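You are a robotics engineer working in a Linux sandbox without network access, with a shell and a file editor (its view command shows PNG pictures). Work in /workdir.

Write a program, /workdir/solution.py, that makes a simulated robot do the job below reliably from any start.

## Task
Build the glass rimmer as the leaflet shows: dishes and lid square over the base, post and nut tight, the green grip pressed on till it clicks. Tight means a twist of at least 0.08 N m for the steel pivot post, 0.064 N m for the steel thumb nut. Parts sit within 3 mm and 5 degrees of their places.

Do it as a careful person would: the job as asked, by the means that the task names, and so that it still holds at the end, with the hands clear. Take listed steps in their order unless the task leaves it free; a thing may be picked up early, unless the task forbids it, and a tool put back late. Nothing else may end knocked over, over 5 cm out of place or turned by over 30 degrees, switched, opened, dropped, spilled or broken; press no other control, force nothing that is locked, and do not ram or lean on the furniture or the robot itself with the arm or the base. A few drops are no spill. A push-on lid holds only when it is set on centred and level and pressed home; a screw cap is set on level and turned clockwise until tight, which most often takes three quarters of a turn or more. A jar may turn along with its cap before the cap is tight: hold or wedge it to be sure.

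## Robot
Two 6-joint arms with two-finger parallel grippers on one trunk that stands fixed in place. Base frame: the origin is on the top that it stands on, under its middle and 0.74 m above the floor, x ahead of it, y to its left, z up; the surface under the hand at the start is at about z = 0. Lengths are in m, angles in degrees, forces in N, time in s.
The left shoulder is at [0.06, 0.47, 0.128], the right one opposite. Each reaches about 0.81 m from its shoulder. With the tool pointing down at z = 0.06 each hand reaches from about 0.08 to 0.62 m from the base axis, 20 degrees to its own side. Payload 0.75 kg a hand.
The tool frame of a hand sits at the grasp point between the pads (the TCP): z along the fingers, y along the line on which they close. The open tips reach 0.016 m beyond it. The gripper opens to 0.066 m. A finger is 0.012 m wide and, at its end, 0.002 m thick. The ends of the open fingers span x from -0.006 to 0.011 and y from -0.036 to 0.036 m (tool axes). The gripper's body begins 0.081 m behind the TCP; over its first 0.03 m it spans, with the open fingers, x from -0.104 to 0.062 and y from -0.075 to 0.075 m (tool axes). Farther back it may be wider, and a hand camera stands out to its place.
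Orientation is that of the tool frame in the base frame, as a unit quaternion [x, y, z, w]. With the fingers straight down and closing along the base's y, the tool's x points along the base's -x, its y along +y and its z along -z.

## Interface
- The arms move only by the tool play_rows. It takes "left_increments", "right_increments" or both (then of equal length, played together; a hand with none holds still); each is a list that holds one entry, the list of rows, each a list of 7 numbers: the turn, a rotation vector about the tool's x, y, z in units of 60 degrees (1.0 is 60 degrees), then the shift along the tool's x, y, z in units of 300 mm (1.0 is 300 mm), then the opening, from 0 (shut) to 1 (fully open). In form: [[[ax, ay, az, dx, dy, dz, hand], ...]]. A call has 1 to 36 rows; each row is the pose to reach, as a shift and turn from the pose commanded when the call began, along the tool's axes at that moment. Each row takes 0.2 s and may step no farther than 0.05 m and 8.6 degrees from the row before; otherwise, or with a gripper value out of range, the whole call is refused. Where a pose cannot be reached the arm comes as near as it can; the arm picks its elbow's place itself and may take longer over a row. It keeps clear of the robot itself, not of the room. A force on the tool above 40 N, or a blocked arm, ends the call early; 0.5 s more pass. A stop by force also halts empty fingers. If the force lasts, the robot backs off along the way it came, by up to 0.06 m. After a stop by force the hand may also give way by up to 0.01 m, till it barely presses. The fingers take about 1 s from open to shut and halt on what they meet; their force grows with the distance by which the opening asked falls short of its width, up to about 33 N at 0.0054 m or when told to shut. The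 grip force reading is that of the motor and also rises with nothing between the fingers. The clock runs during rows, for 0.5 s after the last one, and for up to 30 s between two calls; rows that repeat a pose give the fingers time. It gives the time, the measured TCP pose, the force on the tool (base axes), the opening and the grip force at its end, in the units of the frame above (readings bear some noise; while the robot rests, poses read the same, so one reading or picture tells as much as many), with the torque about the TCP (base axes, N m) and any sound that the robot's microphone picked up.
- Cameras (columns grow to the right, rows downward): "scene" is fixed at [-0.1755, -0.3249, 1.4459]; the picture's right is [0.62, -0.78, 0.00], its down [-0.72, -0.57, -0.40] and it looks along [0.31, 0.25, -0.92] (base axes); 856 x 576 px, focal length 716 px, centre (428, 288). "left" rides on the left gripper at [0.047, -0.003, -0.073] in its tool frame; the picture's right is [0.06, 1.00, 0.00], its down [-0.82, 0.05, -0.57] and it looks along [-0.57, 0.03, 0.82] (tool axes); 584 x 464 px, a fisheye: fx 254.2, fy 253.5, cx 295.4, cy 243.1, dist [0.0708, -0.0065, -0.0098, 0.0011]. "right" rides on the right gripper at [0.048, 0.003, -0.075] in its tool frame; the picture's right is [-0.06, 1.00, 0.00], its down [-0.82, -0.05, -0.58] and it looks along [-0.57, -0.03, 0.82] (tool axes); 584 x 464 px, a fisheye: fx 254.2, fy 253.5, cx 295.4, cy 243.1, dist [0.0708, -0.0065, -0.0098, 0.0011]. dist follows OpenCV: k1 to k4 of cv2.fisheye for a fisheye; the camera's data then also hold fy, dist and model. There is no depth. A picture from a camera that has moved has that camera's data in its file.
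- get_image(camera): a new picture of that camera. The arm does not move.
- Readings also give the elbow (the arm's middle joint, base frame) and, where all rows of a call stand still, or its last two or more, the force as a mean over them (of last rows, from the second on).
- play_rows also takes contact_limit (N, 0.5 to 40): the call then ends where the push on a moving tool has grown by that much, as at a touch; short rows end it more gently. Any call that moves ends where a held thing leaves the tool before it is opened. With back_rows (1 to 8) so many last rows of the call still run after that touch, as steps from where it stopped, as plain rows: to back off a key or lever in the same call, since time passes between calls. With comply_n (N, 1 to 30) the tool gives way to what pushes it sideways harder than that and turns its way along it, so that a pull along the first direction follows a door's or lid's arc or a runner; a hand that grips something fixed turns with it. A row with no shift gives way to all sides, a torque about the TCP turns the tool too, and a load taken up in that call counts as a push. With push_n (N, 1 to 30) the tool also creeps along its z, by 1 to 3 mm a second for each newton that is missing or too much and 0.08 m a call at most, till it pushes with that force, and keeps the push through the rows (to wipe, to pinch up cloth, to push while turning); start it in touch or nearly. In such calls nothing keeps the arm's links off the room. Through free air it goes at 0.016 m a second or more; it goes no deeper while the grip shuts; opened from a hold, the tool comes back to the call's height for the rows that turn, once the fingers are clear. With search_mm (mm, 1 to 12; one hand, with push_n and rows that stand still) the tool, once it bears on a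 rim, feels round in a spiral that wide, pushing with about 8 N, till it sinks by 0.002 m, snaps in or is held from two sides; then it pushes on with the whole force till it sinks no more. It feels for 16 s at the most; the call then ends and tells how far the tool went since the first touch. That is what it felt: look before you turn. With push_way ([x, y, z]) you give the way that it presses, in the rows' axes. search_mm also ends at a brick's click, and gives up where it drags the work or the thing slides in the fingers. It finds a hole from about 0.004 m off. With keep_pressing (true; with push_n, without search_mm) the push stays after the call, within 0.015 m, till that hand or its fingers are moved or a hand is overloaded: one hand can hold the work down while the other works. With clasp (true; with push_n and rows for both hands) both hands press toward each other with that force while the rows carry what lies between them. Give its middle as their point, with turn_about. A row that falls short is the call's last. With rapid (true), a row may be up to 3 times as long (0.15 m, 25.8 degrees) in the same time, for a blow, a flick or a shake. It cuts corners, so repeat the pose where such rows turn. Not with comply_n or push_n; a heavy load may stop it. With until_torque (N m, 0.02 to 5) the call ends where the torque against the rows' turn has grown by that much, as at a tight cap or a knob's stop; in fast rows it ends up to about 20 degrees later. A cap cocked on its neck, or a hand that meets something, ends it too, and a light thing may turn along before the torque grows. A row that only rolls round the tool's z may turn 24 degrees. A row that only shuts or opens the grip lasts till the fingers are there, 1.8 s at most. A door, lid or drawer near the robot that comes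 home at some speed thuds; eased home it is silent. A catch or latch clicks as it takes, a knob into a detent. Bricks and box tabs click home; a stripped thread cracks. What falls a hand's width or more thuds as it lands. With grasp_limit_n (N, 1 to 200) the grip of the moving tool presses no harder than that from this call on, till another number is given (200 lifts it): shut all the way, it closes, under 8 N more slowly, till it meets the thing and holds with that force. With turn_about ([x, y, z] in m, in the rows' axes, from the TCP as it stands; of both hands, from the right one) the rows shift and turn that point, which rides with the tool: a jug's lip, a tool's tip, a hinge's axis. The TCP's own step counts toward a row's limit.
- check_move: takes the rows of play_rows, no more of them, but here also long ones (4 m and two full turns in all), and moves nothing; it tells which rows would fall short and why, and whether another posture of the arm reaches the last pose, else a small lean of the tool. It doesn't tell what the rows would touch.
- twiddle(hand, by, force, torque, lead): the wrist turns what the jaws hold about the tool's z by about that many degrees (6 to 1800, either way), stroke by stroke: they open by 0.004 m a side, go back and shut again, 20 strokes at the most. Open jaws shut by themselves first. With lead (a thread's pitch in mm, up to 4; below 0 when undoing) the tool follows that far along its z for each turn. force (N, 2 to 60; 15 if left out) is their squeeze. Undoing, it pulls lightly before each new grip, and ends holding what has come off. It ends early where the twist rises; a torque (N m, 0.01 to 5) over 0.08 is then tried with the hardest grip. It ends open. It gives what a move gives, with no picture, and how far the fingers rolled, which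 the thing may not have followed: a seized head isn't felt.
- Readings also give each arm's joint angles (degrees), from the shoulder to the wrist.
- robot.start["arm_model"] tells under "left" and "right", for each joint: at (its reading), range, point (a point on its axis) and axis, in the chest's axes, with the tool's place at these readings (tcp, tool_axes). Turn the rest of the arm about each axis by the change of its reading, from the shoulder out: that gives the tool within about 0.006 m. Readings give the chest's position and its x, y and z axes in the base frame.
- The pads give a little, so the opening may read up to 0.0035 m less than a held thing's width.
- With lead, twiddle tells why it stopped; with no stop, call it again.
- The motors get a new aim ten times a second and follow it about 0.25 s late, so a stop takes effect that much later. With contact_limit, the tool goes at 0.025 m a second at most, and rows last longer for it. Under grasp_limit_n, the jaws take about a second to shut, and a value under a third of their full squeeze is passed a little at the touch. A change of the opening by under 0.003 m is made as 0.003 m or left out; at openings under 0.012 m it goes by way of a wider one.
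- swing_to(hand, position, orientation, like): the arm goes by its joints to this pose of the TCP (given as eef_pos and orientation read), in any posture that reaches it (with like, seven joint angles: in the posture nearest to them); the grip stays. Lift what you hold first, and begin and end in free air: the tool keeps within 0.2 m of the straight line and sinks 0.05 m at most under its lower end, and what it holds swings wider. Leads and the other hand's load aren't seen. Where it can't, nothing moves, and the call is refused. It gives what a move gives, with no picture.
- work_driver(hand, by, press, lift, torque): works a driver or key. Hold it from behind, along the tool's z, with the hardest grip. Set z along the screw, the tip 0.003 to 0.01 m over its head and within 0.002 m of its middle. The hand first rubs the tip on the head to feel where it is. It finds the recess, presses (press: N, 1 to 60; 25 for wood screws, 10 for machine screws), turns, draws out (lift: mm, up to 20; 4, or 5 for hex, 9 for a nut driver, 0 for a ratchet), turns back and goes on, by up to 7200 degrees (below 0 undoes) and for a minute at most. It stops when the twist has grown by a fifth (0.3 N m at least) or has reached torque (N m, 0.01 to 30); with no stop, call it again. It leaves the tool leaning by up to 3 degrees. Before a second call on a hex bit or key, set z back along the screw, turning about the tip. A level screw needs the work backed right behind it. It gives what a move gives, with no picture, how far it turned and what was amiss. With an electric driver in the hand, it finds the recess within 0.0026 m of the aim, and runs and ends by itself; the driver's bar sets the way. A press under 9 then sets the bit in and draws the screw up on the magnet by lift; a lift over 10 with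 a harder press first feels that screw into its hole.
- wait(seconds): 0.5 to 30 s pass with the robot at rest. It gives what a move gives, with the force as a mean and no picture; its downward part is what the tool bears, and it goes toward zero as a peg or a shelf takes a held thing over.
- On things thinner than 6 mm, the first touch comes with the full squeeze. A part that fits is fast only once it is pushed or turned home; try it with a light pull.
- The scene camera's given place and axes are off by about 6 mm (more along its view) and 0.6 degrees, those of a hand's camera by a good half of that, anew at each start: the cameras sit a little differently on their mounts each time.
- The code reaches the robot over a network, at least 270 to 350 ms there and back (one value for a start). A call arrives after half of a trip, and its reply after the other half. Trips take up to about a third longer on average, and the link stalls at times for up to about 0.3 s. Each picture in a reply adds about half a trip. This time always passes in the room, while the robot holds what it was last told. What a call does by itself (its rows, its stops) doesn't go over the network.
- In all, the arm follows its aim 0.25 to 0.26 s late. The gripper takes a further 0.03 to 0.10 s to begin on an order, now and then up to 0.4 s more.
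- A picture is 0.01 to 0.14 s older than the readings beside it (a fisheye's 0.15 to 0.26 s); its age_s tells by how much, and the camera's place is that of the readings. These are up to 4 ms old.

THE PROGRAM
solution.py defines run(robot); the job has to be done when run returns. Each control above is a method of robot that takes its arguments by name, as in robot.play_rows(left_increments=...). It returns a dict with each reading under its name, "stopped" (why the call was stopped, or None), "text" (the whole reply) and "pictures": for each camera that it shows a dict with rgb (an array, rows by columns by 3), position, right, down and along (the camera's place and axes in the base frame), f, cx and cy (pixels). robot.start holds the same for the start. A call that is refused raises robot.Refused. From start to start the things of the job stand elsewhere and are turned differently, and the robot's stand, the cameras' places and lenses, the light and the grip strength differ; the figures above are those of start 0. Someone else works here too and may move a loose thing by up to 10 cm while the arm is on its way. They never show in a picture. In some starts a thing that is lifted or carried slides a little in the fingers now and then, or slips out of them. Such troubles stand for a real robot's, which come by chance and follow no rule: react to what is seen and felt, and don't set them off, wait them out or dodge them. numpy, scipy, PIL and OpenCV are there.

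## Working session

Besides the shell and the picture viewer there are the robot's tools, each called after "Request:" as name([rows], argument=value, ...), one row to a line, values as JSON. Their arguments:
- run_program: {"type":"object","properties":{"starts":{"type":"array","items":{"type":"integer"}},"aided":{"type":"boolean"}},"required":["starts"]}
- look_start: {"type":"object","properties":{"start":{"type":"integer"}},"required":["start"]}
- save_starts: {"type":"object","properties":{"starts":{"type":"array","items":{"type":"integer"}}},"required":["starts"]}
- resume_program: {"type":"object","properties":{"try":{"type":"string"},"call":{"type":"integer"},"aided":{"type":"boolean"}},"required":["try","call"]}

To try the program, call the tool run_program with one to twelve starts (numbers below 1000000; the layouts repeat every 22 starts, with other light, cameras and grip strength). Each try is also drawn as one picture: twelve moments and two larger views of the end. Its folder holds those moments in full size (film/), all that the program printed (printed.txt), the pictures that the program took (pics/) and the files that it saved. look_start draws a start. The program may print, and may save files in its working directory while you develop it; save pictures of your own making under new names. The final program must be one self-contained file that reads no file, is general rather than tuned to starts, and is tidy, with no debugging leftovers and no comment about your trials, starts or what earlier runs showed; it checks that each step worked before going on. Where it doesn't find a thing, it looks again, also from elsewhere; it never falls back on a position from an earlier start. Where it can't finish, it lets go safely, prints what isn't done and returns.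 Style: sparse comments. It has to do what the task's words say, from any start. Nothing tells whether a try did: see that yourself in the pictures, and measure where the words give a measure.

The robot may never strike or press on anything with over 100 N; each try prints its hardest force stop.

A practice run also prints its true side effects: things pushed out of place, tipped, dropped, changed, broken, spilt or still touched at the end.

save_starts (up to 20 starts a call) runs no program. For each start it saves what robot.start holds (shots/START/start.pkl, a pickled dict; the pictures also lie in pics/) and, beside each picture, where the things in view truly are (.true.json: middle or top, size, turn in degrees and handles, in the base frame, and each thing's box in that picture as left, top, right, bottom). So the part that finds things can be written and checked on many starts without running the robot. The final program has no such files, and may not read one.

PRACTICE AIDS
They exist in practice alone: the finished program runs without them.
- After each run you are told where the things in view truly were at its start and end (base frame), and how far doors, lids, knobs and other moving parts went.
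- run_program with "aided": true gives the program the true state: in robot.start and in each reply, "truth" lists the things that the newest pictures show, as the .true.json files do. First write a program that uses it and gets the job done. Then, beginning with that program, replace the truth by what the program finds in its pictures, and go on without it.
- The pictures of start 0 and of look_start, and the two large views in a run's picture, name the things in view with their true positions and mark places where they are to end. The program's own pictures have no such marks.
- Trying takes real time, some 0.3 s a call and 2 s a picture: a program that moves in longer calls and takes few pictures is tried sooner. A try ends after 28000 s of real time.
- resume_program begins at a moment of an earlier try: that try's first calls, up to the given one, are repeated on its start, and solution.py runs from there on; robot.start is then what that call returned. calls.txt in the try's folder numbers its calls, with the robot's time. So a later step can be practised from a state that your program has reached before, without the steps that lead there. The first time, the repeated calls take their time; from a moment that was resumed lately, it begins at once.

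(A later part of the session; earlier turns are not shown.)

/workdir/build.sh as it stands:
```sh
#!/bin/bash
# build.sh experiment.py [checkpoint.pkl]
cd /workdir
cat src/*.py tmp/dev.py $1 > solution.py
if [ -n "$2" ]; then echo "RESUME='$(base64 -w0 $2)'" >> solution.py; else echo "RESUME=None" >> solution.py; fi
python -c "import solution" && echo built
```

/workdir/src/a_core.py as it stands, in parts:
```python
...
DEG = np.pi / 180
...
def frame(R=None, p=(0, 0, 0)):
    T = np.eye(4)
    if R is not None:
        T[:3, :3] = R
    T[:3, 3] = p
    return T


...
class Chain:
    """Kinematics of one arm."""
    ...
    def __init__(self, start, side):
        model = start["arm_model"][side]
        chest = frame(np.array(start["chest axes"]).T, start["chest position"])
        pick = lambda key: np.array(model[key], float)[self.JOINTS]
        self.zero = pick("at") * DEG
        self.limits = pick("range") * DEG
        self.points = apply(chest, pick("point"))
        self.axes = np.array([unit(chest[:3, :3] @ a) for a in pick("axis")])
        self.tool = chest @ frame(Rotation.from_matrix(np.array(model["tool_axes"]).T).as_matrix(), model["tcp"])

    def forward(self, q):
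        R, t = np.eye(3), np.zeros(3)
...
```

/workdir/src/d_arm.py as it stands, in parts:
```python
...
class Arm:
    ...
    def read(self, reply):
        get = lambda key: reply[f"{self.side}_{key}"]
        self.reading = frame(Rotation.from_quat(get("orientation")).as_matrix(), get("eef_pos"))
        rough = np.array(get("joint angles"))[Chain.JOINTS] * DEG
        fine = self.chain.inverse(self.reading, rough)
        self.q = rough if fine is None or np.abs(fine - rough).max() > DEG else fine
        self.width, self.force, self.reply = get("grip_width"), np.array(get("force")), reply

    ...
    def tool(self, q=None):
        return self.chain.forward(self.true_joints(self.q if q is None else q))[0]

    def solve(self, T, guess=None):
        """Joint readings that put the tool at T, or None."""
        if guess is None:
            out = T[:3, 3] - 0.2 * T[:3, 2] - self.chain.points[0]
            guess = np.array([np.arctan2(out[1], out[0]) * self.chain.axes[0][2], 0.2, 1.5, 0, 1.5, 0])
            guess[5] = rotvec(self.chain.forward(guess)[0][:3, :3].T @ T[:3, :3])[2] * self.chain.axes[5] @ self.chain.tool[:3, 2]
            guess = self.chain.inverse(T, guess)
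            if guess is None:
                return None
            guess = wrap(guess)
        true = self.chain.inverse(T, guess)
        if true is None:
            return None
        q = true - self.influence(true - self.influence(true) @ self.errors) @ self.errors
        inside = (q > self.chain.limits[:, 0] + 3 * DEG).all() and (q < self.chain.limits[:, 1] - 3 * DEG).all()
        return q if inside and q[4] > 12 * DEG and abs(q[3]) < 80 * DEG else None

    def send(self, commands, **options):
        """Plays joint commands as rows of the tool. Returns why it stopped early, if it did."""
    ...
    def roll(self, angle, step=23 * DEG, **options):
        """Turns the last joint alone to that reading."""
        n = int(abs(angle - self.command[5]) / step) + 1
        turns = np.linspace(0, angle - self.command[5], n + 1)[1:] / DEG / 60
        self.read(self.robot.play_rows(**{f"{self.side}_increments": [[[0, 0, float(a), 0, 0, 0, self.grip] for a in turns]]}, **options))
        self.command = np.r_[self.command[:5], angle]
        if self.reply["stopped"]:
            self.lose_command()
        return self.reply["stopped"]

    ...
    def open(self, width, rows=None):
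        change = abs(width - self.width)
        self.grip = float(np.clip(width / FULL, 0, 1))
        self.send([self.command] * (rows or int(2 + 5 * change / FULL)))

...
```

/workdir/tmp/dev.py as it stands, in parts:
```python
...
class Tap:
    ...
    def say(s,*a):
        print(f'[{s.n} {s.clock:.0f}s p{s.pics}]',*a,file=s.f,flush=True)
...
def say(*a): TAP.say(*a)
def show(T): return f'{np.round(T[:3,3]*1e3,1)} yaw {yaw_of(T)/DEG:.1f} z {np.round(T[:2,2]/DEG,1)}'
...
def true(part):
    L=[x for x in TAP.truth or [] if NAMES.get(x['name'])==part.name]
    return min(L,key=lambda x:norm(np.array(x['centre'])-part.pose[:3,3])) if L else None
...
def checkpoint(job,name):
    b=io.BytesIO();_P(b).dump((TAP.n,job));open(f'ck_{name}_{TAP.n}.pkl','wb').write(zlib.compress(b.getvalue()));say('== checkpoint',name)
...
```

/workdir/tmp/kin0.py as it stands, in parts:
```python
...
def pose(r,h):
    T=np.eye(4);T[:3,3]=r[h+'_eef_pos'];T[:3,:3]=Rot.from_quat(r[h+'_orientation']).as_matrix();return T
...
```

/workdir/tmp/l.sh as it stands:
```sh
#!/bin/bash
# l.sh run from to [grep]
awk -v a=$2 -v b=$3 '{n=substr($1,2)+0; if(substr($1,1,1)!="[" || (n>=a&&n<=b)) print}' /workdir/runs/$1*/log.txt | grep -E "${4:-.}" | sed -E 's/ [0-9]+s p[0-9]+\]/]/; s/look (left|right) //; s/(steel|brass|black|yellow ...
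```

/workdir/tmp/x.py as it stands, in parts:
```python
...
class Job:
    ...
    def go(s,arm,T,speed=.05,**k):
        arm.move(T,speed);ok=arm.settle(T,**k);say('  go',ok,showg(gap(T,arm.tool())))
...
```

```bash
cd /workdir
cat > tmp/x3.py <<'E'
def main(robot,J):
    L,R=J.arms;base=J.base;post=J.post;P=J.parts;nut=P[10];lid=P[9];arm=L
    def st():
        x=true(nut);say('roll %.0f'%(arm.q[5]/DEG),'tz',arm.reply['left_wrist_torque'][2],x['centre'],x['yaw'],x['foot_top_z'][0],'base',true(base)['centre'][:2],[true(p)['yaw'] if true(p) else None for p in(base,P[3],P[5],P[7],lid,post)],arm.width)
    high=0
    for k in range(11):
        while arm.command[5]<150*DEG:
            arm.roll(min(160*DEG,arm.command[5]+(64 if not high else 20)*DEG))
            t=arm.reply['left_wrist_torque'][2]
            if t>.19 or high or arm.command[5]>150*DEG: st()
            if t>.22: high+=1
            if high>=4: return
        arm.open(.04,3);arm.roll(-160*DEG);say('free',arm.reply['left_wrist_torque'][2],show(arm.tool()));arm.open(0,3);checkpoint(J,'stroke')
E
cat tmp/job0.py tmp/job1.py tmp/x3.py > tmp/x.py; ./build.sh tmp/x.py runs/021_start12/ck_nuton_621.pkl
```

```text
built
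```

Request:
resume_program(try="021_start12", call=621, aided=true)

```text
start 12: the program ran to its end; ended at 1111 s after 59 calls; force stops 0; side effects: rim lid is still touched; rim nut is still touched; picture: runs/022_start12/film.png
truly, at the start (base frame, m): black rimmer base middle [0.247, 0.029, 0.013], turned 126.0 degrees; yellow sponge ring middle [0.448, -0.456, 0.018], turned 44.0 degrees; white salt dish middle [0.202, -0.287, 0.021], turned -45.0 degrees; brass spacer middle [0.395, 0.262, 0.015], turned -159.0 degrees; pink sugar dish middle [0.426, 0.385, 0.02], turned -90.0 degrees; brass spacer middle [0.485, 0.243, 0.015], turned 159.0 degrees; red spice dish middle [0.275, 0.357, 0.02], turned 101.0 degrees; brass spacer middle [0.33, 0.188, 0.015], turned 11.0 degrees; black rimmer lid middle [0.435, -0.225, 0.022], turned 165.0 degrees; steel pivot post middle [0.315, -0.447, 0.062], turned -179.0 degrees; steel thumb nut middle [0.397, 0.212, 0.018], turned 0.0 degrees; green lid grip middle [0.203, -0.444, 0.019], turned 152.0 degrees; left rimmer board middle [0.348, 0.328, 0.005], turned -90.0 degrees; right rimmer board middle [0.353, -0.351, 0.011], turned -89.0 degrees; rimmer leaflet middle [0.616, 0.383, 0.133], turned -90.0 degrees
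truly, at the end (base frame, m): black rimmer base middle [0.282, -0.03, 0.024], turned 128.0 degrees; white salt dish middle [0.278, -0.032, 0.047], turned 128.0 degrees; pink sugar dish middle [0.271, -0.033, 0.068], turned 127.0 degrees; red spice dish middle [0.265, -0.035, 0.089], turned 126.0 degrees; brass spacer middle [0.227, 0.015, 0.089], turned -38.0 degrees; black rimmer lid middle [0.219, -0.049, 0.102], turned 88.0 degrees; steel pivot post middle [0.233, 0.017, 0.065], turned 119.0 degrees; steel thumb nut middle [0.221, 0.014, 0.111], turned -45.0 degrees; green lid grip middle [0.202, -0.443, 0.019], turned 152.0 degrees; right rimmer board middle [0.352, -0.351, 0.011], turned -89.0 degrees; left rimmer board middle [0.345, 0.331, 0.005], turned -89.0 degrees
```

```bash
cd /workdir && tmp/l.sh 022 0 9999
```

```text
[623] roll -14 tz 0.15 [0.204, 0.007, 0.117] -86.0 0.108 base [0.266, 0.0] [174.0, 174.0, 173.0, 174.0, 173.0, 164.0] 0.029
[625] > play_rows {} left hand out of reach, approached as far as the arm can: row 9 (row 9: joint 6 at its end (1 is at the shoulder); short by 0.001 m and 16.0 rees)
[625] free -0.12 [208 7.4 122.6] yaw -100.3 z [0.3 0 ]
[626] == checkpoint stroke
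[631] roll -144 tz 0.09 [0.204, 0.009, 0.116] -45.0 0.107 base [0.265, 0.001] [172.0, 172.0, 172.0, 173.0, 172.0, 163.0] 0.0288
[633] free -0.07 [208 8.8 120.8] yaw 72.0 z [0 0.5]
[634] == checkpoint stroke
[639] roll -144 tz 0.12 [0.204, 0.009, 0.114] -2.0 0.106 base [0.265, 0.001] [172.0, 172.0, 172.0, 173.0, 172.0, 163.0] 0.0288
[641] free -0.07 [209.1 9.3 119.8] yaw 89.1 z [-0.1 0.6]
[642] == checkpoint stroke
[647] roll -144 tz 0.1 [0.204, 0.009, 0.113] 39.0 0.105 base [0.265, 0.001] [172.0, 172.0, 172.0, 173.0, 172.0, 163.0] 0.0283
[649] free -0.03 [209.2 8.9 118.7] yaw 71.0 z [0 0.5]
[650] == checkpoint stroke
[654] roll -80 tz 0.21 [0.204, 0.009, 0.112] 143.0 0.104 base [0.265, 0.001] [172.0, 172.0, 172.0, 173.0, 172.0, 163.0] 0.0288
[655] roll -144 tz 0.13 [0.204, 0.009, 0.112] 79.0 0.104 base [0.265, 0.001] [172.0, 172.0, 172.0, 173.0, 165.0, 163.0] 0.029
[657] free -0.12 [208.5 8.5 118.4] yaw 70.9 z [0 0.5]
[658] == checkpoint stroke
[662] roll -80 tz 0.2 [0.204, 0.009, 0.111] -172.0 0.103 base [0.265, 0.001] [172.0, 172.0, 172.0, 173.0, 168.0, 163.0] 0.0283
[663] roll -144 tz 0.12 [0.204, 0.01, 0.111] 125.0 0.103 base [0.265, 0.001] [172.0, 172.0, 171.0, 172.0, 163.0, 162.0] 0.0283
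[665] free -0.07 [208.4 9.7 118.4] yaw 89.9 z [-0.1 0.8]
[666] == checkpoint stroke
[670] roll -79 tz 0.22 [0.203, 0.01, 0.11] -133.0 0.102 base [0.265, 0.001] [172.0, 172.0, 171.0, 173.0, 171.0, 163.0] 0.0285
[671] roll -144 tz 0.16 [0.203, 0.01, 0.11] 162.0 0.101 base [0.265, 0.001] [172.0, 172.0, 171.0, 173.0, 165.0, 163.0] 0.0283
[673] free -0.09 [208 8.9 118.4] yaw 76.4 z [0 0.7]
[674] == checkpoint stroke
[677] roll -15 tz 0.38 [0.212, 0.014, 0.11] -11.0 0.101 base [0.272, -0.004] [162.0, 162.0, 161.0, 162.0, 136.0, 152.0] 0.0285
[678] roll -35 tz 0.52 [0.225, 0.017, 0.11] -28.0 0.101 base [0.281, -0.016] [144.0, 144.0, 144.0, 145.0, 115.0, 135.0] 0.0285
[679] roll -55 tz 0.53 [0.227, 0.017, 0.111] -42.0 0.099 base [0.283, -0.027] [130.0, 130.0, 130.0, 130.0, 96.0, 121.0] 0.029
[680] roll -75 tz 0.41 [0.222, 0.014, 0.111] -44.0 0.098 base [0.282, -0.029] [128.0, 128.0, 127.0, 126.0, 88.0, 119.0] 0.0283
```

```bash
cd /workdir
python - <<'E'
s=open('/workdir/src/a_core.py').read()
s=s.replace('''model["tcp"])
''','''model["tcp"])
        self.spin = np.sign(self.axes[5] @ self.tool[:3, 2])
''')
open('/workdir/src/a_core.py','w').write(s)
s=open('/workdir/src/d_arm.py').read()
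s=s.replace("turns = np.linspace(0, angle - self.command[5], n + 1)[1:] / DEG / 60","turns = np.linspace(0, angle - self.command[5], n + 1)[1:] * self.chain.spin / DEG / 60")
s=s.replace("[2] * self.chain.axes[5] @ self.chain.tool[:3, 2]","[2] * self.chain.spin")
open('/workdir/src/d_arm.py','w').write(s)
E
cat > tmp/x3.py <<'E'
def main(robot,J):
    L,R=J.arms;base=J.base;post=J.post;P=J.parts;nut=P[10];lid=P[9];arm=L
    L.chain.spin=-1;R.chain.spin=1
    def st():
        x=true(nut);say('roll %.0f'%(arm.q[5]/DEG),'tz',arm.reply['left_wrist_torque'][2],x['centre'],x['yaw'],x['foot_top_z'][0],'base',true(base)['centre'][:2],[true(p)['yaw'] if true(p) else None for p in(base,P[3],P[5],P[7],lid,post)],arm.width,arm.reply['left_finger_force'])
    high=0
    arm.roll(arm.command[5]-90*DEG);st()
    for k in range(11):
        arm.open(.04,3);arm.roll(160*DEG);say('free',arm.reply['left_wrist_torque'][2],show(arm.tool()))
        T=arm.tool()
        if T[2,3]<.128: J.go(arm,frame(T[:3,:3],np.r_[post.pose[:2,3],.13]),.02)
        arm.grip=0;arm.send([arm.command]*3,grasp_limit_n=12);checkpoint(J,'stroke')
        while arm.command[5]>-150*DEG:
            arm.roll(max(-160*DEG,arm.command[5]-(320 if k<4 else 32 if not high else 10)*DEG))
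            t=arm.reply['left_wrist_torque'][2]
            if t>.17 or high or arm.command[5]<-150*DEG: st()
            if t>.2: high+=1
            if high>=7: checkpoint(J,'tight');return
E
cat tmp/job0.py tmp/job1.py tmp/x3.py > tmp/x.py; ./build.sh tmp/x.py runs/021_start12/ck_nuton_621.pkl
```

```text
built
```

Request:
resume_program(try="021_start12", call=621, aided=true)

```text
start 12: the program ran to its end; ended at 1214 s after 116 calls; force stops 0; side effects: none; picture: runs/023_start12/film.png
truly, at the start (base frame, m): black rimmer base middle [0.247, 0.029, 0.013], turned 126.0 degrees; yellow sponge ring middle [0.448, -0.456, 0.018], turned 44.0 degrees; white salt dish middle [0.202, -0.287, 0.021], turned -45.0 degrees; brass spacer middle [0.395, 0.262, 0.015], turned -159.0 degrees; pink sugar dish middle [0.426, 0.385, 0.02], turned -90.0 degrees; brass spacer middle [0.485, 0.243, 0.015], turned 159.0 degrees; red spice dish middle [0.275, 0.357, 0.02], turned 101.0 degrees; brass spacer middle [0.33, 0.188, 0.015], turned 11.0 degrees; black rimmer lid middle [0.435, -0.225, 0.022], turned 165.0 degrees; steel pivot post middle [0.315, -0.447, 0.062], turned -179.0 degrees; steel thumb nut middle [0.397, 0.212, 0.018], turned 0.0 degrees; green lid grip middle [0.203, -0.444, 0.019], turned 152.0 degrees; left rimmer board middle [0.348, 0.328, 0.005], turned -90.0 degrees; right rimmer board middle [0.353, -0.351, 0.011], turned -89.0 degrees; rimmer leaflet middle [0.616, 0.383, 0.133], turned -90.0 degrees
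truly, at the end (base frame, m): black rimmer base middle [0.246, -0.001, 0.013], turned -163.0 degrees; white salt dish middle [0.247, 0.0, 0.037], turned -162.0 degrees; brass spacer middle [0.186, -0.02, 0.042], turned -138.0 degrees; pink sugar dish middle [0.245, 0.003, 0.059], turned -159.0 degrees; brass spacer middle [0.186, -0.02, 0.064], turned -174.0 degrees; red spice dish middle [0.245, 0.004, 0.081], turned -158.0 degrees; brass spacer middle [0.186, -0.02, 0.086], turned 40.0 degrees; black rimmer lid middle [0.245, 0.003, 0.105], turned -159.0 degrees; steel pivot post middle [0.186, -0.02, 0.061], turned -172.0 degrees; steel thumb nut middle [0.186, -0.02, 0.109], turned 40.0 degrees; green lid grip middle [0.202, -0.443, 0.019], turned 152.0 degrees; right rimmer board middle [0.352, -0.351, 0.011], turned -89.0 degrees; left rimmer board middle [0.345, 0.331, 0.005], turned -89.0 degrees
```

```bash
cd /workdir && tmp/l.sh 023 0 9999 | head -70
```

```text
[622] roll -17 tz 0.11 [0.204, 0.007, 0.117] -89.0 0.108 base [0.266, 0.0] [174.0, 174.0, 173.0, 174.0, 173.0, 164.0] 0.029 27.7
[624] free -0.08 [207 8.9 122.2] yaw -8.3 z [0.4 0.3]
[630] go True [-0.6 0.2 0.4][-0 0.2 -0.4]
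[631] == checkpoint stroke
[632] roll -159 tz 0.13 [0.204, 0.008, 0.116] -46.0 0.107 base [0.266, 0.0] [173.0, 173.0, 173.0, 174.0, 173.0, 164.0] 0.0295 10.7
[634] free -0.09 [204.4 6.9 128.1] yaw 65.5 z [0.1 0.6]
[635] == checkpoint stroke
[636] roll -159 tz 0.08 [0.203, 0.007, 0.114] -6.0 0.106 base [0.265, 0.0] [173.0, 173.0, 173.0, 174.0, 173.0, 164.0] 0.0288 10.0
[638] free -0.07 [205.2 6.9 127 ] yaw 62.4 z [0.2 0.8]
[640] go True [-0.6 0.2 -0.5][0.2 0.1 0.3]
[641] == checkpoint stroke
[642] roll -159 tz 0.09 [0.202, 0.007, 0.114] 34.0 0.105 base [0.264, 0.0] [173.0, 173.0, 173.0, 174.0, 173.0, 164.0] 0.0295 10.7
[644] free -0.08 [206.3 5.8 132.8] yaw 17.6 z [0.4 0.5]
[645] == checkpoint stroke
[646] roll -159 tz 0.11 [0.202, 0.008, 0.112] 79.0 0.104 base [0.263, 0.001] [173.0, 173.0, 172.0, 174.0, 173.0, 163.0] 0.0288 10.8
[648] free -0.07 [205.8 7.2 133.3] yaw 48.5 z [0.3 0.7]
[649] == checkpoint stroke
[659] roll -159 tz 0.11 [0.201, 0.008, 0.111] 118.0 0.103 base [0.263, 0.001] [173.0, 173.0, 172.0, 174.0, 173.0, 163.0] 0.029 10.6
[661] free -0.09 [205.5 6 134.2] yaw -16.0 z [0.2 0.2]
[662] == checkpoint stroke
[672] roll -159 tz 0.09 [0.2, 0.01, 0.11] 167.0 0.101 base [0.261, 0.001] [172.0, 172.0, 172.0, 173.0, 172.0, 163.0] 0.0285 10.1
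[674] free -0.08 [206.1 6.6 135.5] yaw 20.7 z [0.3 0.4]
[675] == checkpoint stroke
[682] > play_rows {} stopped in row 2 (left hand): the held thing left the tool; the coanded pose is now the measured one
[685] roll -159 tz 0.07 [0.197, -0.001, 0.109] 24.0 0.101 base [0.259, -0.003] [179.0, 179.0, 178.0, 180.0, 179.0, 169.0] 0.0 21.2
[687] free -0.11 [212.1 9.9 135.4] yaw 11.5 z [0.5 0.5]
[688] == checkpoint stroke
[698] roll -160 tz 0.07 [0.187, -0.017, 0.109] 38.0 0.101 base [0.247, -0.001] [-165.0, -164.0, -161.0, -160.0, -160.0, -175.0] 0.0 22.2
[700] free -0.09 [211.8 8.9 134.7] yaw -24.6 z [0.6 0.4]
[701] == checkpoint stroke
[711] roll -159 tz 0.09 [0.186, -0.018, 0.109] 39.0 0.101 base [0.246, -0.001] [-164.0, -163.0, -160.0, -159.0, -159.0, -174.0] 0.0 21.8
[713] free -0.07 [211.9 9.4 134.6] yaw 10.8 z [0.5 0.6]
[714] == checkpoint stroke
[724] roll -159 tz 0.11 [0.186, -0.019, 0.109] 39.0 0.101 base [0.246, -0.001] [-164.0, -162.0, -159.0, -158.0, -159.0, -173.0] 0.0 20.5
[726] free -0.1 [210.9 9.8 134.4] yaw 27.6 z [0.5 0.7]
[727] == checkpoint stroke
[737] roll -159 tz 0.08 [0.186, -0.02, 0.109] 40.0 0.101 base [0.246, -0.001] [-163.0, -162.0, -159.0, -158.0, -159.0, -172.0] 0.0 22.2
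```

```bash
cd /workdir && ls && wc -l src/*.py tmp/dev.py tmp/job0.py tmp/job1.py tmp/x2.py tmp/x3.py
```

```text
build.sh
pics
runs
shots
solution.py
src
start0
tmp
  133 src/a_core.py
  227 src/b_vision.py
  111 src/c_shapes.py
  177 src/d_arm.py
  122 src/e_map.py
   63 tmp/dev.py
   44 tmp/job0.py
   33 tmp/job1.py
   51 tmp/x2.py
   18 tmp/x3.py
  979 total
```

```bash
cd /workdir && cat src/a_core.py src/b_vision.py
```

```text
"""Builds the glass rimmer with two soft arms, guided by their hand cameras."""
import numpy as np
import cv2
from scipy import ndimage
from scipy.spatial.transform import Rotation

EX, EY, EZ = np.eye(3)
DEG = np.pi / 180


class Trouble(Exception):
    pass


# ---------------------------------------------------------------- geometry

def rot(vec):
    return cv2.Rodrigues(np.asarray(vec, float))[0]


def rotvec(R):
    return Rotation.from_matrix(R).as_rotvec()


def frame(R=None, p=(0, 0, 0)):
    T = np.eye(4)
    if R is not None:
        T[:3, :3] = R
    T[:3, 3] = p
    return T


def inv(T):
    return frame(T[:3, :3].T, -T[:3, :3].T @ T[:3, 3])


def apply(T, points):
    return np.asarray(points, float) @ T[:3, :3].T + T[:3, 3]


def shifted(T, d):
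    return frame(T[:3, :3], T[:3, 3] + d)


def turned(T, vec, about):
    R = rot(vec)
    return frame(R @ T[:3, :3], about + R @ (T[:3, 3] - about))


def norm(v):
    return float(np.linalg.norm(v))


def unit(v):
    return np.asarray(v, float) / max(norm(v), 1e-12)


def wrap(a):
    return (a + np.pi) % (2 * np.pi) - np.pi


def heading(a):
    return np.array([np.cos(a), np.sin(a), 0.0])


def yaw_of(T):
    return float(np.arctan2(T[1, 0] - T[0, 1], T[0, 0] + T[1, 1]))


def tilt_of(T):
    return float(np.arccos(np.clip(T[2, 2], -1, 1)))


def swing(a, b):
    """The shortest turn that takes direction a to direction b."""
    c = np.cross(a, b)
    return unit(c) * np.arctan2(norm(c), np.dot(a, b))


def upright(p, yaw=0.0):
    return frame(rot(EZ * yaw), p)


def down(p, yaw=0.0, pitch=0.0):
    """Tool pose with the fingers down; the camera looks, and pitch leans them, towards yaw."""
    return frame(rot(EZ * yaw) @ rot(EY * (np.pi - pitch)), p)


def gap(A, B):
    return np.r_[B[:3, 3] - A[:3, 3], rotvec(B[:3, :3] @ A[:3, :3].T)]


def between(A, B, t):
    d = gap(A, B) * t
    return frame(rot(d[3:]) @ A[:3, :3], A[:3, 3] + d[:3])


class Chain:
    """Kinematics of one arm."""

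    JOINTS = [0, 1, 3, 4, 5, 6]

    def __init__(self, start, side):
        model = start["arm_model"][side]
        chest = frame(np.array(start["chest axes"]).T, start["chest position"])
        pick = lambda key: np.array(model[key], float)[self.JOINTS]
        self.zero = pick("at") * DEG
        self.limits = pick("range") * DEG
        self.points = apply(chest, pick("point"))
        self.axes = np.array([unit(chest[:3, :3] @ a) for a in pick("axis")])
        self.tool = chest @ frame(Rotation.from_matrix(np.array(model["tool_axes"]).T).as_matrix(), model["tcp"])
        self.spin = np.sign(self.axes[5] @ self.tool[:3, 2])

    def forward(self, q):
        R, t = np.eye(3), np.zeros(3)
        axes, points = np.empty((6, 3)), np.empty((6, 3))
        for i in range(6):
            axes[i], points[i] = R @ self.axes[i], R @ self.points[i] + t
            R = R @ rot(self.axes[i] * (q[i] - self.zero[i]))
            t = points[i] - R @ self.points[i]
        T = frame(R, t) @ self.tool
        return T, np.vstack([np.cross(axes, T[:3, 3] - points).T, axes.T])

    def inverse(self, T, q):
        q = np.array(q, float)
        for _ in range(40):
            now, J = self.forward(q)
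            e = gap(now, T)
            if np.abs(e).max() < 2e-6:
                return q
            step = np.linalg.solve(J.T @ J + 1e-6 * np.eye(6), J.T @ e)
            q += step * min(1.0, 0.5 / np.abs(step).max())
        return None


# ---------------------------------------------------------------- pictures

class Shot:
    """A fisheye picture. pose is the camera's place; hidden marks pixels that show no scene."""

    def __init__(self, picture):
        self.rgb = np.asarray(picture["rgb"])
        axes = np.array([picture[k] for k in ("right", "down", "along")], float).T
        self.pose = frame(Rotation.from_matrix(axes).as_matrix(), picture["position"])
        self.focal = np.array([picture["f"], picture.get("fy", picture["f"])], float)
        self.centre = np.array([picture["cx"], picture["cy"]], float) - 0.5
        self.dist = np.array(picture["dist"], float) if picture.get("model") == "fisheye" else None
        self.size = np.array(self.rgb.shape[1::-1])
        self.tone = np.sqrt(self.rgb.astype(np.float32) + 6) * 16
        self.hidden = np.zeros(self.rgb.shape[:2], np.uint8)
        self.layers = {}

    def bend(self, angle):
        a2, k = angle * angle, self.dist
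        return angle * (1 + a2 * (k[0] + a2 * (k[1] + a2 * (k[2] + a2 * k[3]))))

    def pixels(self, local):
        if self.dist is None:
            return local[..., :2] / np.maximum(local[..., 2:], 1e-6) * self.focal + self.centre
        r = np.maximum(np.hypot(local[..., 0], local[..., 1]), 1e-9)
        angle = np.minimum(np.arctan2(r, local[..., 2]), 1.5)
        return local[..., :2] * (self.bend(angle) / r)[..., None] * self.focal + self.centre

    def project(self, points):
        return self.pixels(apply(inv(self.pose), points))

    def rays(self, uv):
        m = (np.asarray(uv, float) - self.centre) / self.focal
        r = np.maximum(np.hypot(m[..., 0], m[..., 1]), 1e-9)
        table = np.linspace(0, 1.5, 600)
        angle = np.arctan(r) if self.dist is None else np.interp(r, self.bend(table), table)
        local = np.concatenate([m * (np.sin(angle) / r)[..., None], np.cos(angle)[..., None]], -1)
        return local @ self.pose[:3, :3].T

    def on_level(self, uv, z):
        d, eye = self.rays(uv), self.pose[:3, 3]
        return eye + d * ((z - eye[2]) / np.minimum(d[..., 2], -1e-3))[..., None]

    def sees(self, uv):
        ij = np.rint(uv).astype(int)
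        inside = ((ij >= 2) & (ij < self.size - 2)).all(-1)
        ij = np.clip(ij, 0, self.size - 1)
        return inside & (self.hidden[ij[..., 1], ij[..., 0]] == 0)

    def smooth(self, sigma):
        if sigma not in self.layers:
            self.layers[sigma] = cv2.GaussianBlur(self.tone, (0, 0), sigma)
        return self.layers[sigma]


def sample(image, uv):
    uv = np.asarray(uv, np.float32)
    flat = uv.reshape(-1, 2)
    padded = np.zeros((-(-len(flat) // 1024) * 1024, 2), np.float32)
    padded[:len(flat)] = flat
    out = cv2.remap(image, padded.reshape(-1, 1024, 2), None, cv2.INTER_LINEAR, borderMode=cv2.BORDER_REPLICATE)
    return out.reshape(len(padded), -1)[:len(flat)].reshape(uv.shape[:-1] + image.shape[2:])


class Shape:
    """Edges of a part, and the tubes that can hide them, in its own frame."""

    def __init__(self):
        self.edges = np.zeros((0, 7))
        self.rods = []
        self.tubes = []
        self.lug = None

    def add(self, points, tangents, weight):
        rows = np.c_[points, np.broadcast_to(tangents, points.shape), np.full(len(points), weight)]
        self.edges = np.vstack([self.edges, rows])
        return self

    def circle(self, x, radius, z, n, weight=1.0, arc=(-180, 180), y=0.0):
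        a = (arc[0] + (np.arange(n) + 0.5) / n * (arc[1] - arc[0])) * DEG
        c, s = np.cos(a), np.sin(a)
        return self.add(np.c_[x + radius * c, y + radius * s, np.full(n, z)], np.c_[-s, c, 0 * a], weight)

    def line(self, a, b, n, weight=1.0):
        a, b = np.array(a, float), np.array(b, float)
        return self.add(a + (np.arange(n)[:, None] + 0.5) / n * (b - a), unit(b - a), weight)

    def tube(self, x, inner, outer, low, high, n=0, weight=1.0):
        self.tubes.append((x, inner, outer, low, high))
        if n:
            self.rods.append((x, outer, low, high, n, weight))
        return self

    def joined(self, other, x=0.0, z=0.0):
        out = Shape()
        out.edges = np.vstack([self.edges, other.edges + [x, 0, z, 0, 0, 0, 0]])
        out.rods = self.rods + [(a + x, r, lo + z, hi + z, n, w) for a, r, lo, hi, n, w in other.rods]
        out.tubes = self.tubes + [(a + x, i, o, lo + z, hi + z) for a, i, o, lo, hi in other.tubes]
        return out

    def hides(self, points, eye, margin=-0.0004):
        d = eye - points
        dz = np.where(np.abs(d[:, 2]) < 1e-9, 1e-9, d[:, 2])
        flat = np.maximum((d[:, :2] ** 2).sum(1), 1e-12)
        out = np.zeros(len(points), bool)
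        for x, inner, outer, low, high in self.tubes:
            ta, tb = (low - margin - points[:, 2]) / dz, (high + margin - points[:, 2]) / dz
            t0, t1 = np.maximum(np.minimum(ta, tb), 0), np.minimum(np.maximum(ta, tb), 1)
            p = points[:, :2] - (x, 0)
            radius = lambda t: np.hypot(*(p + d[:, :2] * t[:, None]).T)
            nearest = radius(np.minimum(np.maximum(-(p * d[:, :2]).sum(1) / flat, t0), t1))
            farthest = np.maximum(radius(t0), radius(t1))
            out |= (t1 > t0) & (nearest < outer + margin) & (farthest > inner - margin if inner else True)
        return out

    def outline(self, eye):
        rows = [self.edges]
        for x, radius, low, high, n, weight in self.rods:
            dx, dy = eye[0] - x, eye[1]
            half = np.arccos(min(1.0, radius / max(np.hypot(dx, dy), 1e-9)))
            for a in np.arctan2(dy, dx) + np.array([half, -half]):
                block = np.tile([x + radius * np.cos(a), radius * np.sin(a), 0, 0, 0, 1, weight * (half > 0.5)], (n, 1))
                block[:, 2] = low + (np.arange(n) + 0.5) / n * (high - low)
                rows.append(block)
        return np.vstack(rows)


def visible_edges(shot, shape, T, blockers=()):
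    """Rows of the shape's edges that the camera can see, with their pixels and normals there."""
    eye = shot.pose[:3, 3]
    local_eye = apply(inv(T), eye)
    rows = shape.outline(local_eye)
    world = apply(T, rows[:, :3])
    uv = shot.project(world)
    along = shot.project(world + rows[:, 3:6] @ T[:3, :3].T * 1e-4) - uv
    normal = along[:, ::-1] * (1, -1) / np.maximum(np.linalg.norm(along, axis=1), 1e-12)[:, None]
    keep = (rows[:, 6] > 0) & shot.sees(uv) & ~shape.hides(rows[:, :3], local_eye)
    for other, pose in blockers:
        keep &= ~other.hides(apply(inv(pose), world), apply(inv(pose), eye), 0.001)
    return keep, rows, uv, normal


def edge_peaks(shot, uv, normal, reach):
    """Along each normal, in half pixels: where edges lie, and how far each one is trusted."""
    steps = np.arange(-reach - 1, reach + 1.01, 0.5)
    across = uv[:, None] + steps[None, :, None] * normal[:, None]
    side = (normal[:, ::-1] * (1, -1))[:, None]
    image = shot.smooth(0.6)
    colour = (sample(image, across) + sample(image, across + side) + sample(image, across - side)) / 3
    strength = np.linalg.norm(colour[:, 2:] - colour[:, :-2], axis=2) * shot.sees(across)[:, 1:-1]
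    a, b, c = strength[:, :-2], strength[:, 1:-1], strength[:, 2:]
    peak = (b > a) & (b >= c) & (a > 0) & (c > 0)
    place = steps[2:-2] + 0.25 * (a - c) / np.minimum(a - 2 * b + c, -1e-6) * peak
    return place, peak * (0.6 * b ** 2 / (b ** 2 + 25) + 0.4 * b / (b + 20))


class Fit:
    """A fitted pose, the share of edges that agree with it, and how strongly they pin it."""

    def __init__(self, pose, score=0.0, seen=0.0, information=None, pull=None):
        self.pose, self.score, self.seen, self.information, self.pull = pose, score, seen, information, pull
        self.worth = -1.0


def nudged(T, step):
    return frame(rot(step[3:]) @ T[:3, :3], T[:3, 3] + step[:3])


def refine(shot, shape, T, doubt, prior, blockers=(), scatter=0.0, blurs=(1.2, 0.8)):
    """Moves the pose till the shape's edges lie on the picture's, from many starts so many pixels apart."""
    keep, rows, uv, normal = visible_edges(shot, shape, T, blockers)
    if keep.sum() < 8:
        return Fit(T)
    weight, uv, normal, world = rows[keep, 6], uv[keep], normal[keep], apply(T, rows[keep, :3])
    slope = ((shot.project(world[:, None] + np.eye(3) * 1e-5) - uv[:, None]) * normal[:, None]).sum(2) / 1e-5
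    J = np.c_[slope, np.cross(world - T[:3, 3], slope)]
    outer = (J[:, :, None] * J[:, None]).reshape(-1, 36)
    stiffness, home, reach = np.linalg.inv(doubt), gap(T, prior), 5 + int(4 * scatter)
    place, trust = edge_peaks(shot, uv, normal, reach)
    x = np.zeros((150 if scatter else 1, 6))
    if scatter:
        spread = np.linalg.cholesky(np.linalg.inv(stiffness / 2 + J.T @ J / len(J) / scatter ** 2))
        x[1:] = np.random.default_rng(0).normal(size=x[1:].shape) @ spread.T
    each = np.arange(len(J))
    for blur in blurs:
        merit = trust[:, None] * np.exp(-0.5 * ((place[:, None] - np.arange(-reach, reach + 0.1, 0.5)[:, None]) / blur) ** 2)
        nearest = merit.argmax(2)
        for _ in range(4):
            now = x @ J.T
            k = nearest[each, np.clip(np.rint(2 * (now + reach)).astype(int), 0, 4 * reach)]
            miss = place[each, k] - now
            w = weight * trust[each, k] * np.exp(-0.5 * (miss / blur) ** 2)
            information, pull = (w @ outer).reshape(-1, 6, 6), (w * miss) @ J
            step = np.linalg.solve(information + stiffness, (pull + (home - x) @ stiffness)[..., None])[..., 0]
            x += step
    worth = w.sum(1) / weight.sum() - 0.002 * (((home - x) @ stiffness) * (home - x)).sum(1)
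    i = worth.argmax()
    unmasked = (~shape.hides(shape.edges[:, :3], apply(inv(T), shot.pose[:3, 3]))).sum()
    fit = Fit(nudged(T, x[i]), w[i].sum() / weight.sum(), min(1.0, len(J) / unmasked), information[i], pull[i] - information[i] @ step[i])
    fit.worth = worth[i]
    return fit


def sweep(shot, shape, T, moves, sigma, blockers=()):
    """Edge support for each move (shift and turn) of the pose."""
    keep, rows, uv, normal = visible_edges(shot, shape, T, blockers)
    turning = moves[:, 3:].any()
    rows = rows if turning else rows[keep]
    if len(rows) < 8:
        return np.zeros(len(moves))
    turns = (Rotation.from_rotvec(moves[:, 3:]).as_matrix() @ T[:3, :3]).transpose(0, 2, 1)
    world = T[:3, 3] + moves[:, None, :3] + rows[:, :3] @ turns
    at, n = shot.project(world), normal[keep]
    if turning:
        n = (shot.project(world + rows[:, 3:6] @ turns * 1e-4) - at)[..., ::-1] * (1, -1)
        n /= np.maximum(np.linalg.norm(n, axis=2, keepdims=True), 1e-12)
    image = shot.smooth(sigma)
    step = lambda d: np.linalg.norm(sample(image, at + d * sigma) - sample(image, at - d * sigma), axis=2)
    strength = np.maximum(step(n) - 1.5 * step(n[..., ::-1] * (1, -1)), 0)
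    return (strength / (strength + 15) * shot.sees(at)) @ rows[:, 6] / rows[:, 6].sum()


def lattice(*ranges):
    axes = [np.linspace(-r, r, 2 * int(round(r / s)) + 1) for r, s in ranges]
    return np.stack(np.meshgrid(*axes, indexing="ij"), -1).reshape(-1, len(ranges))
```

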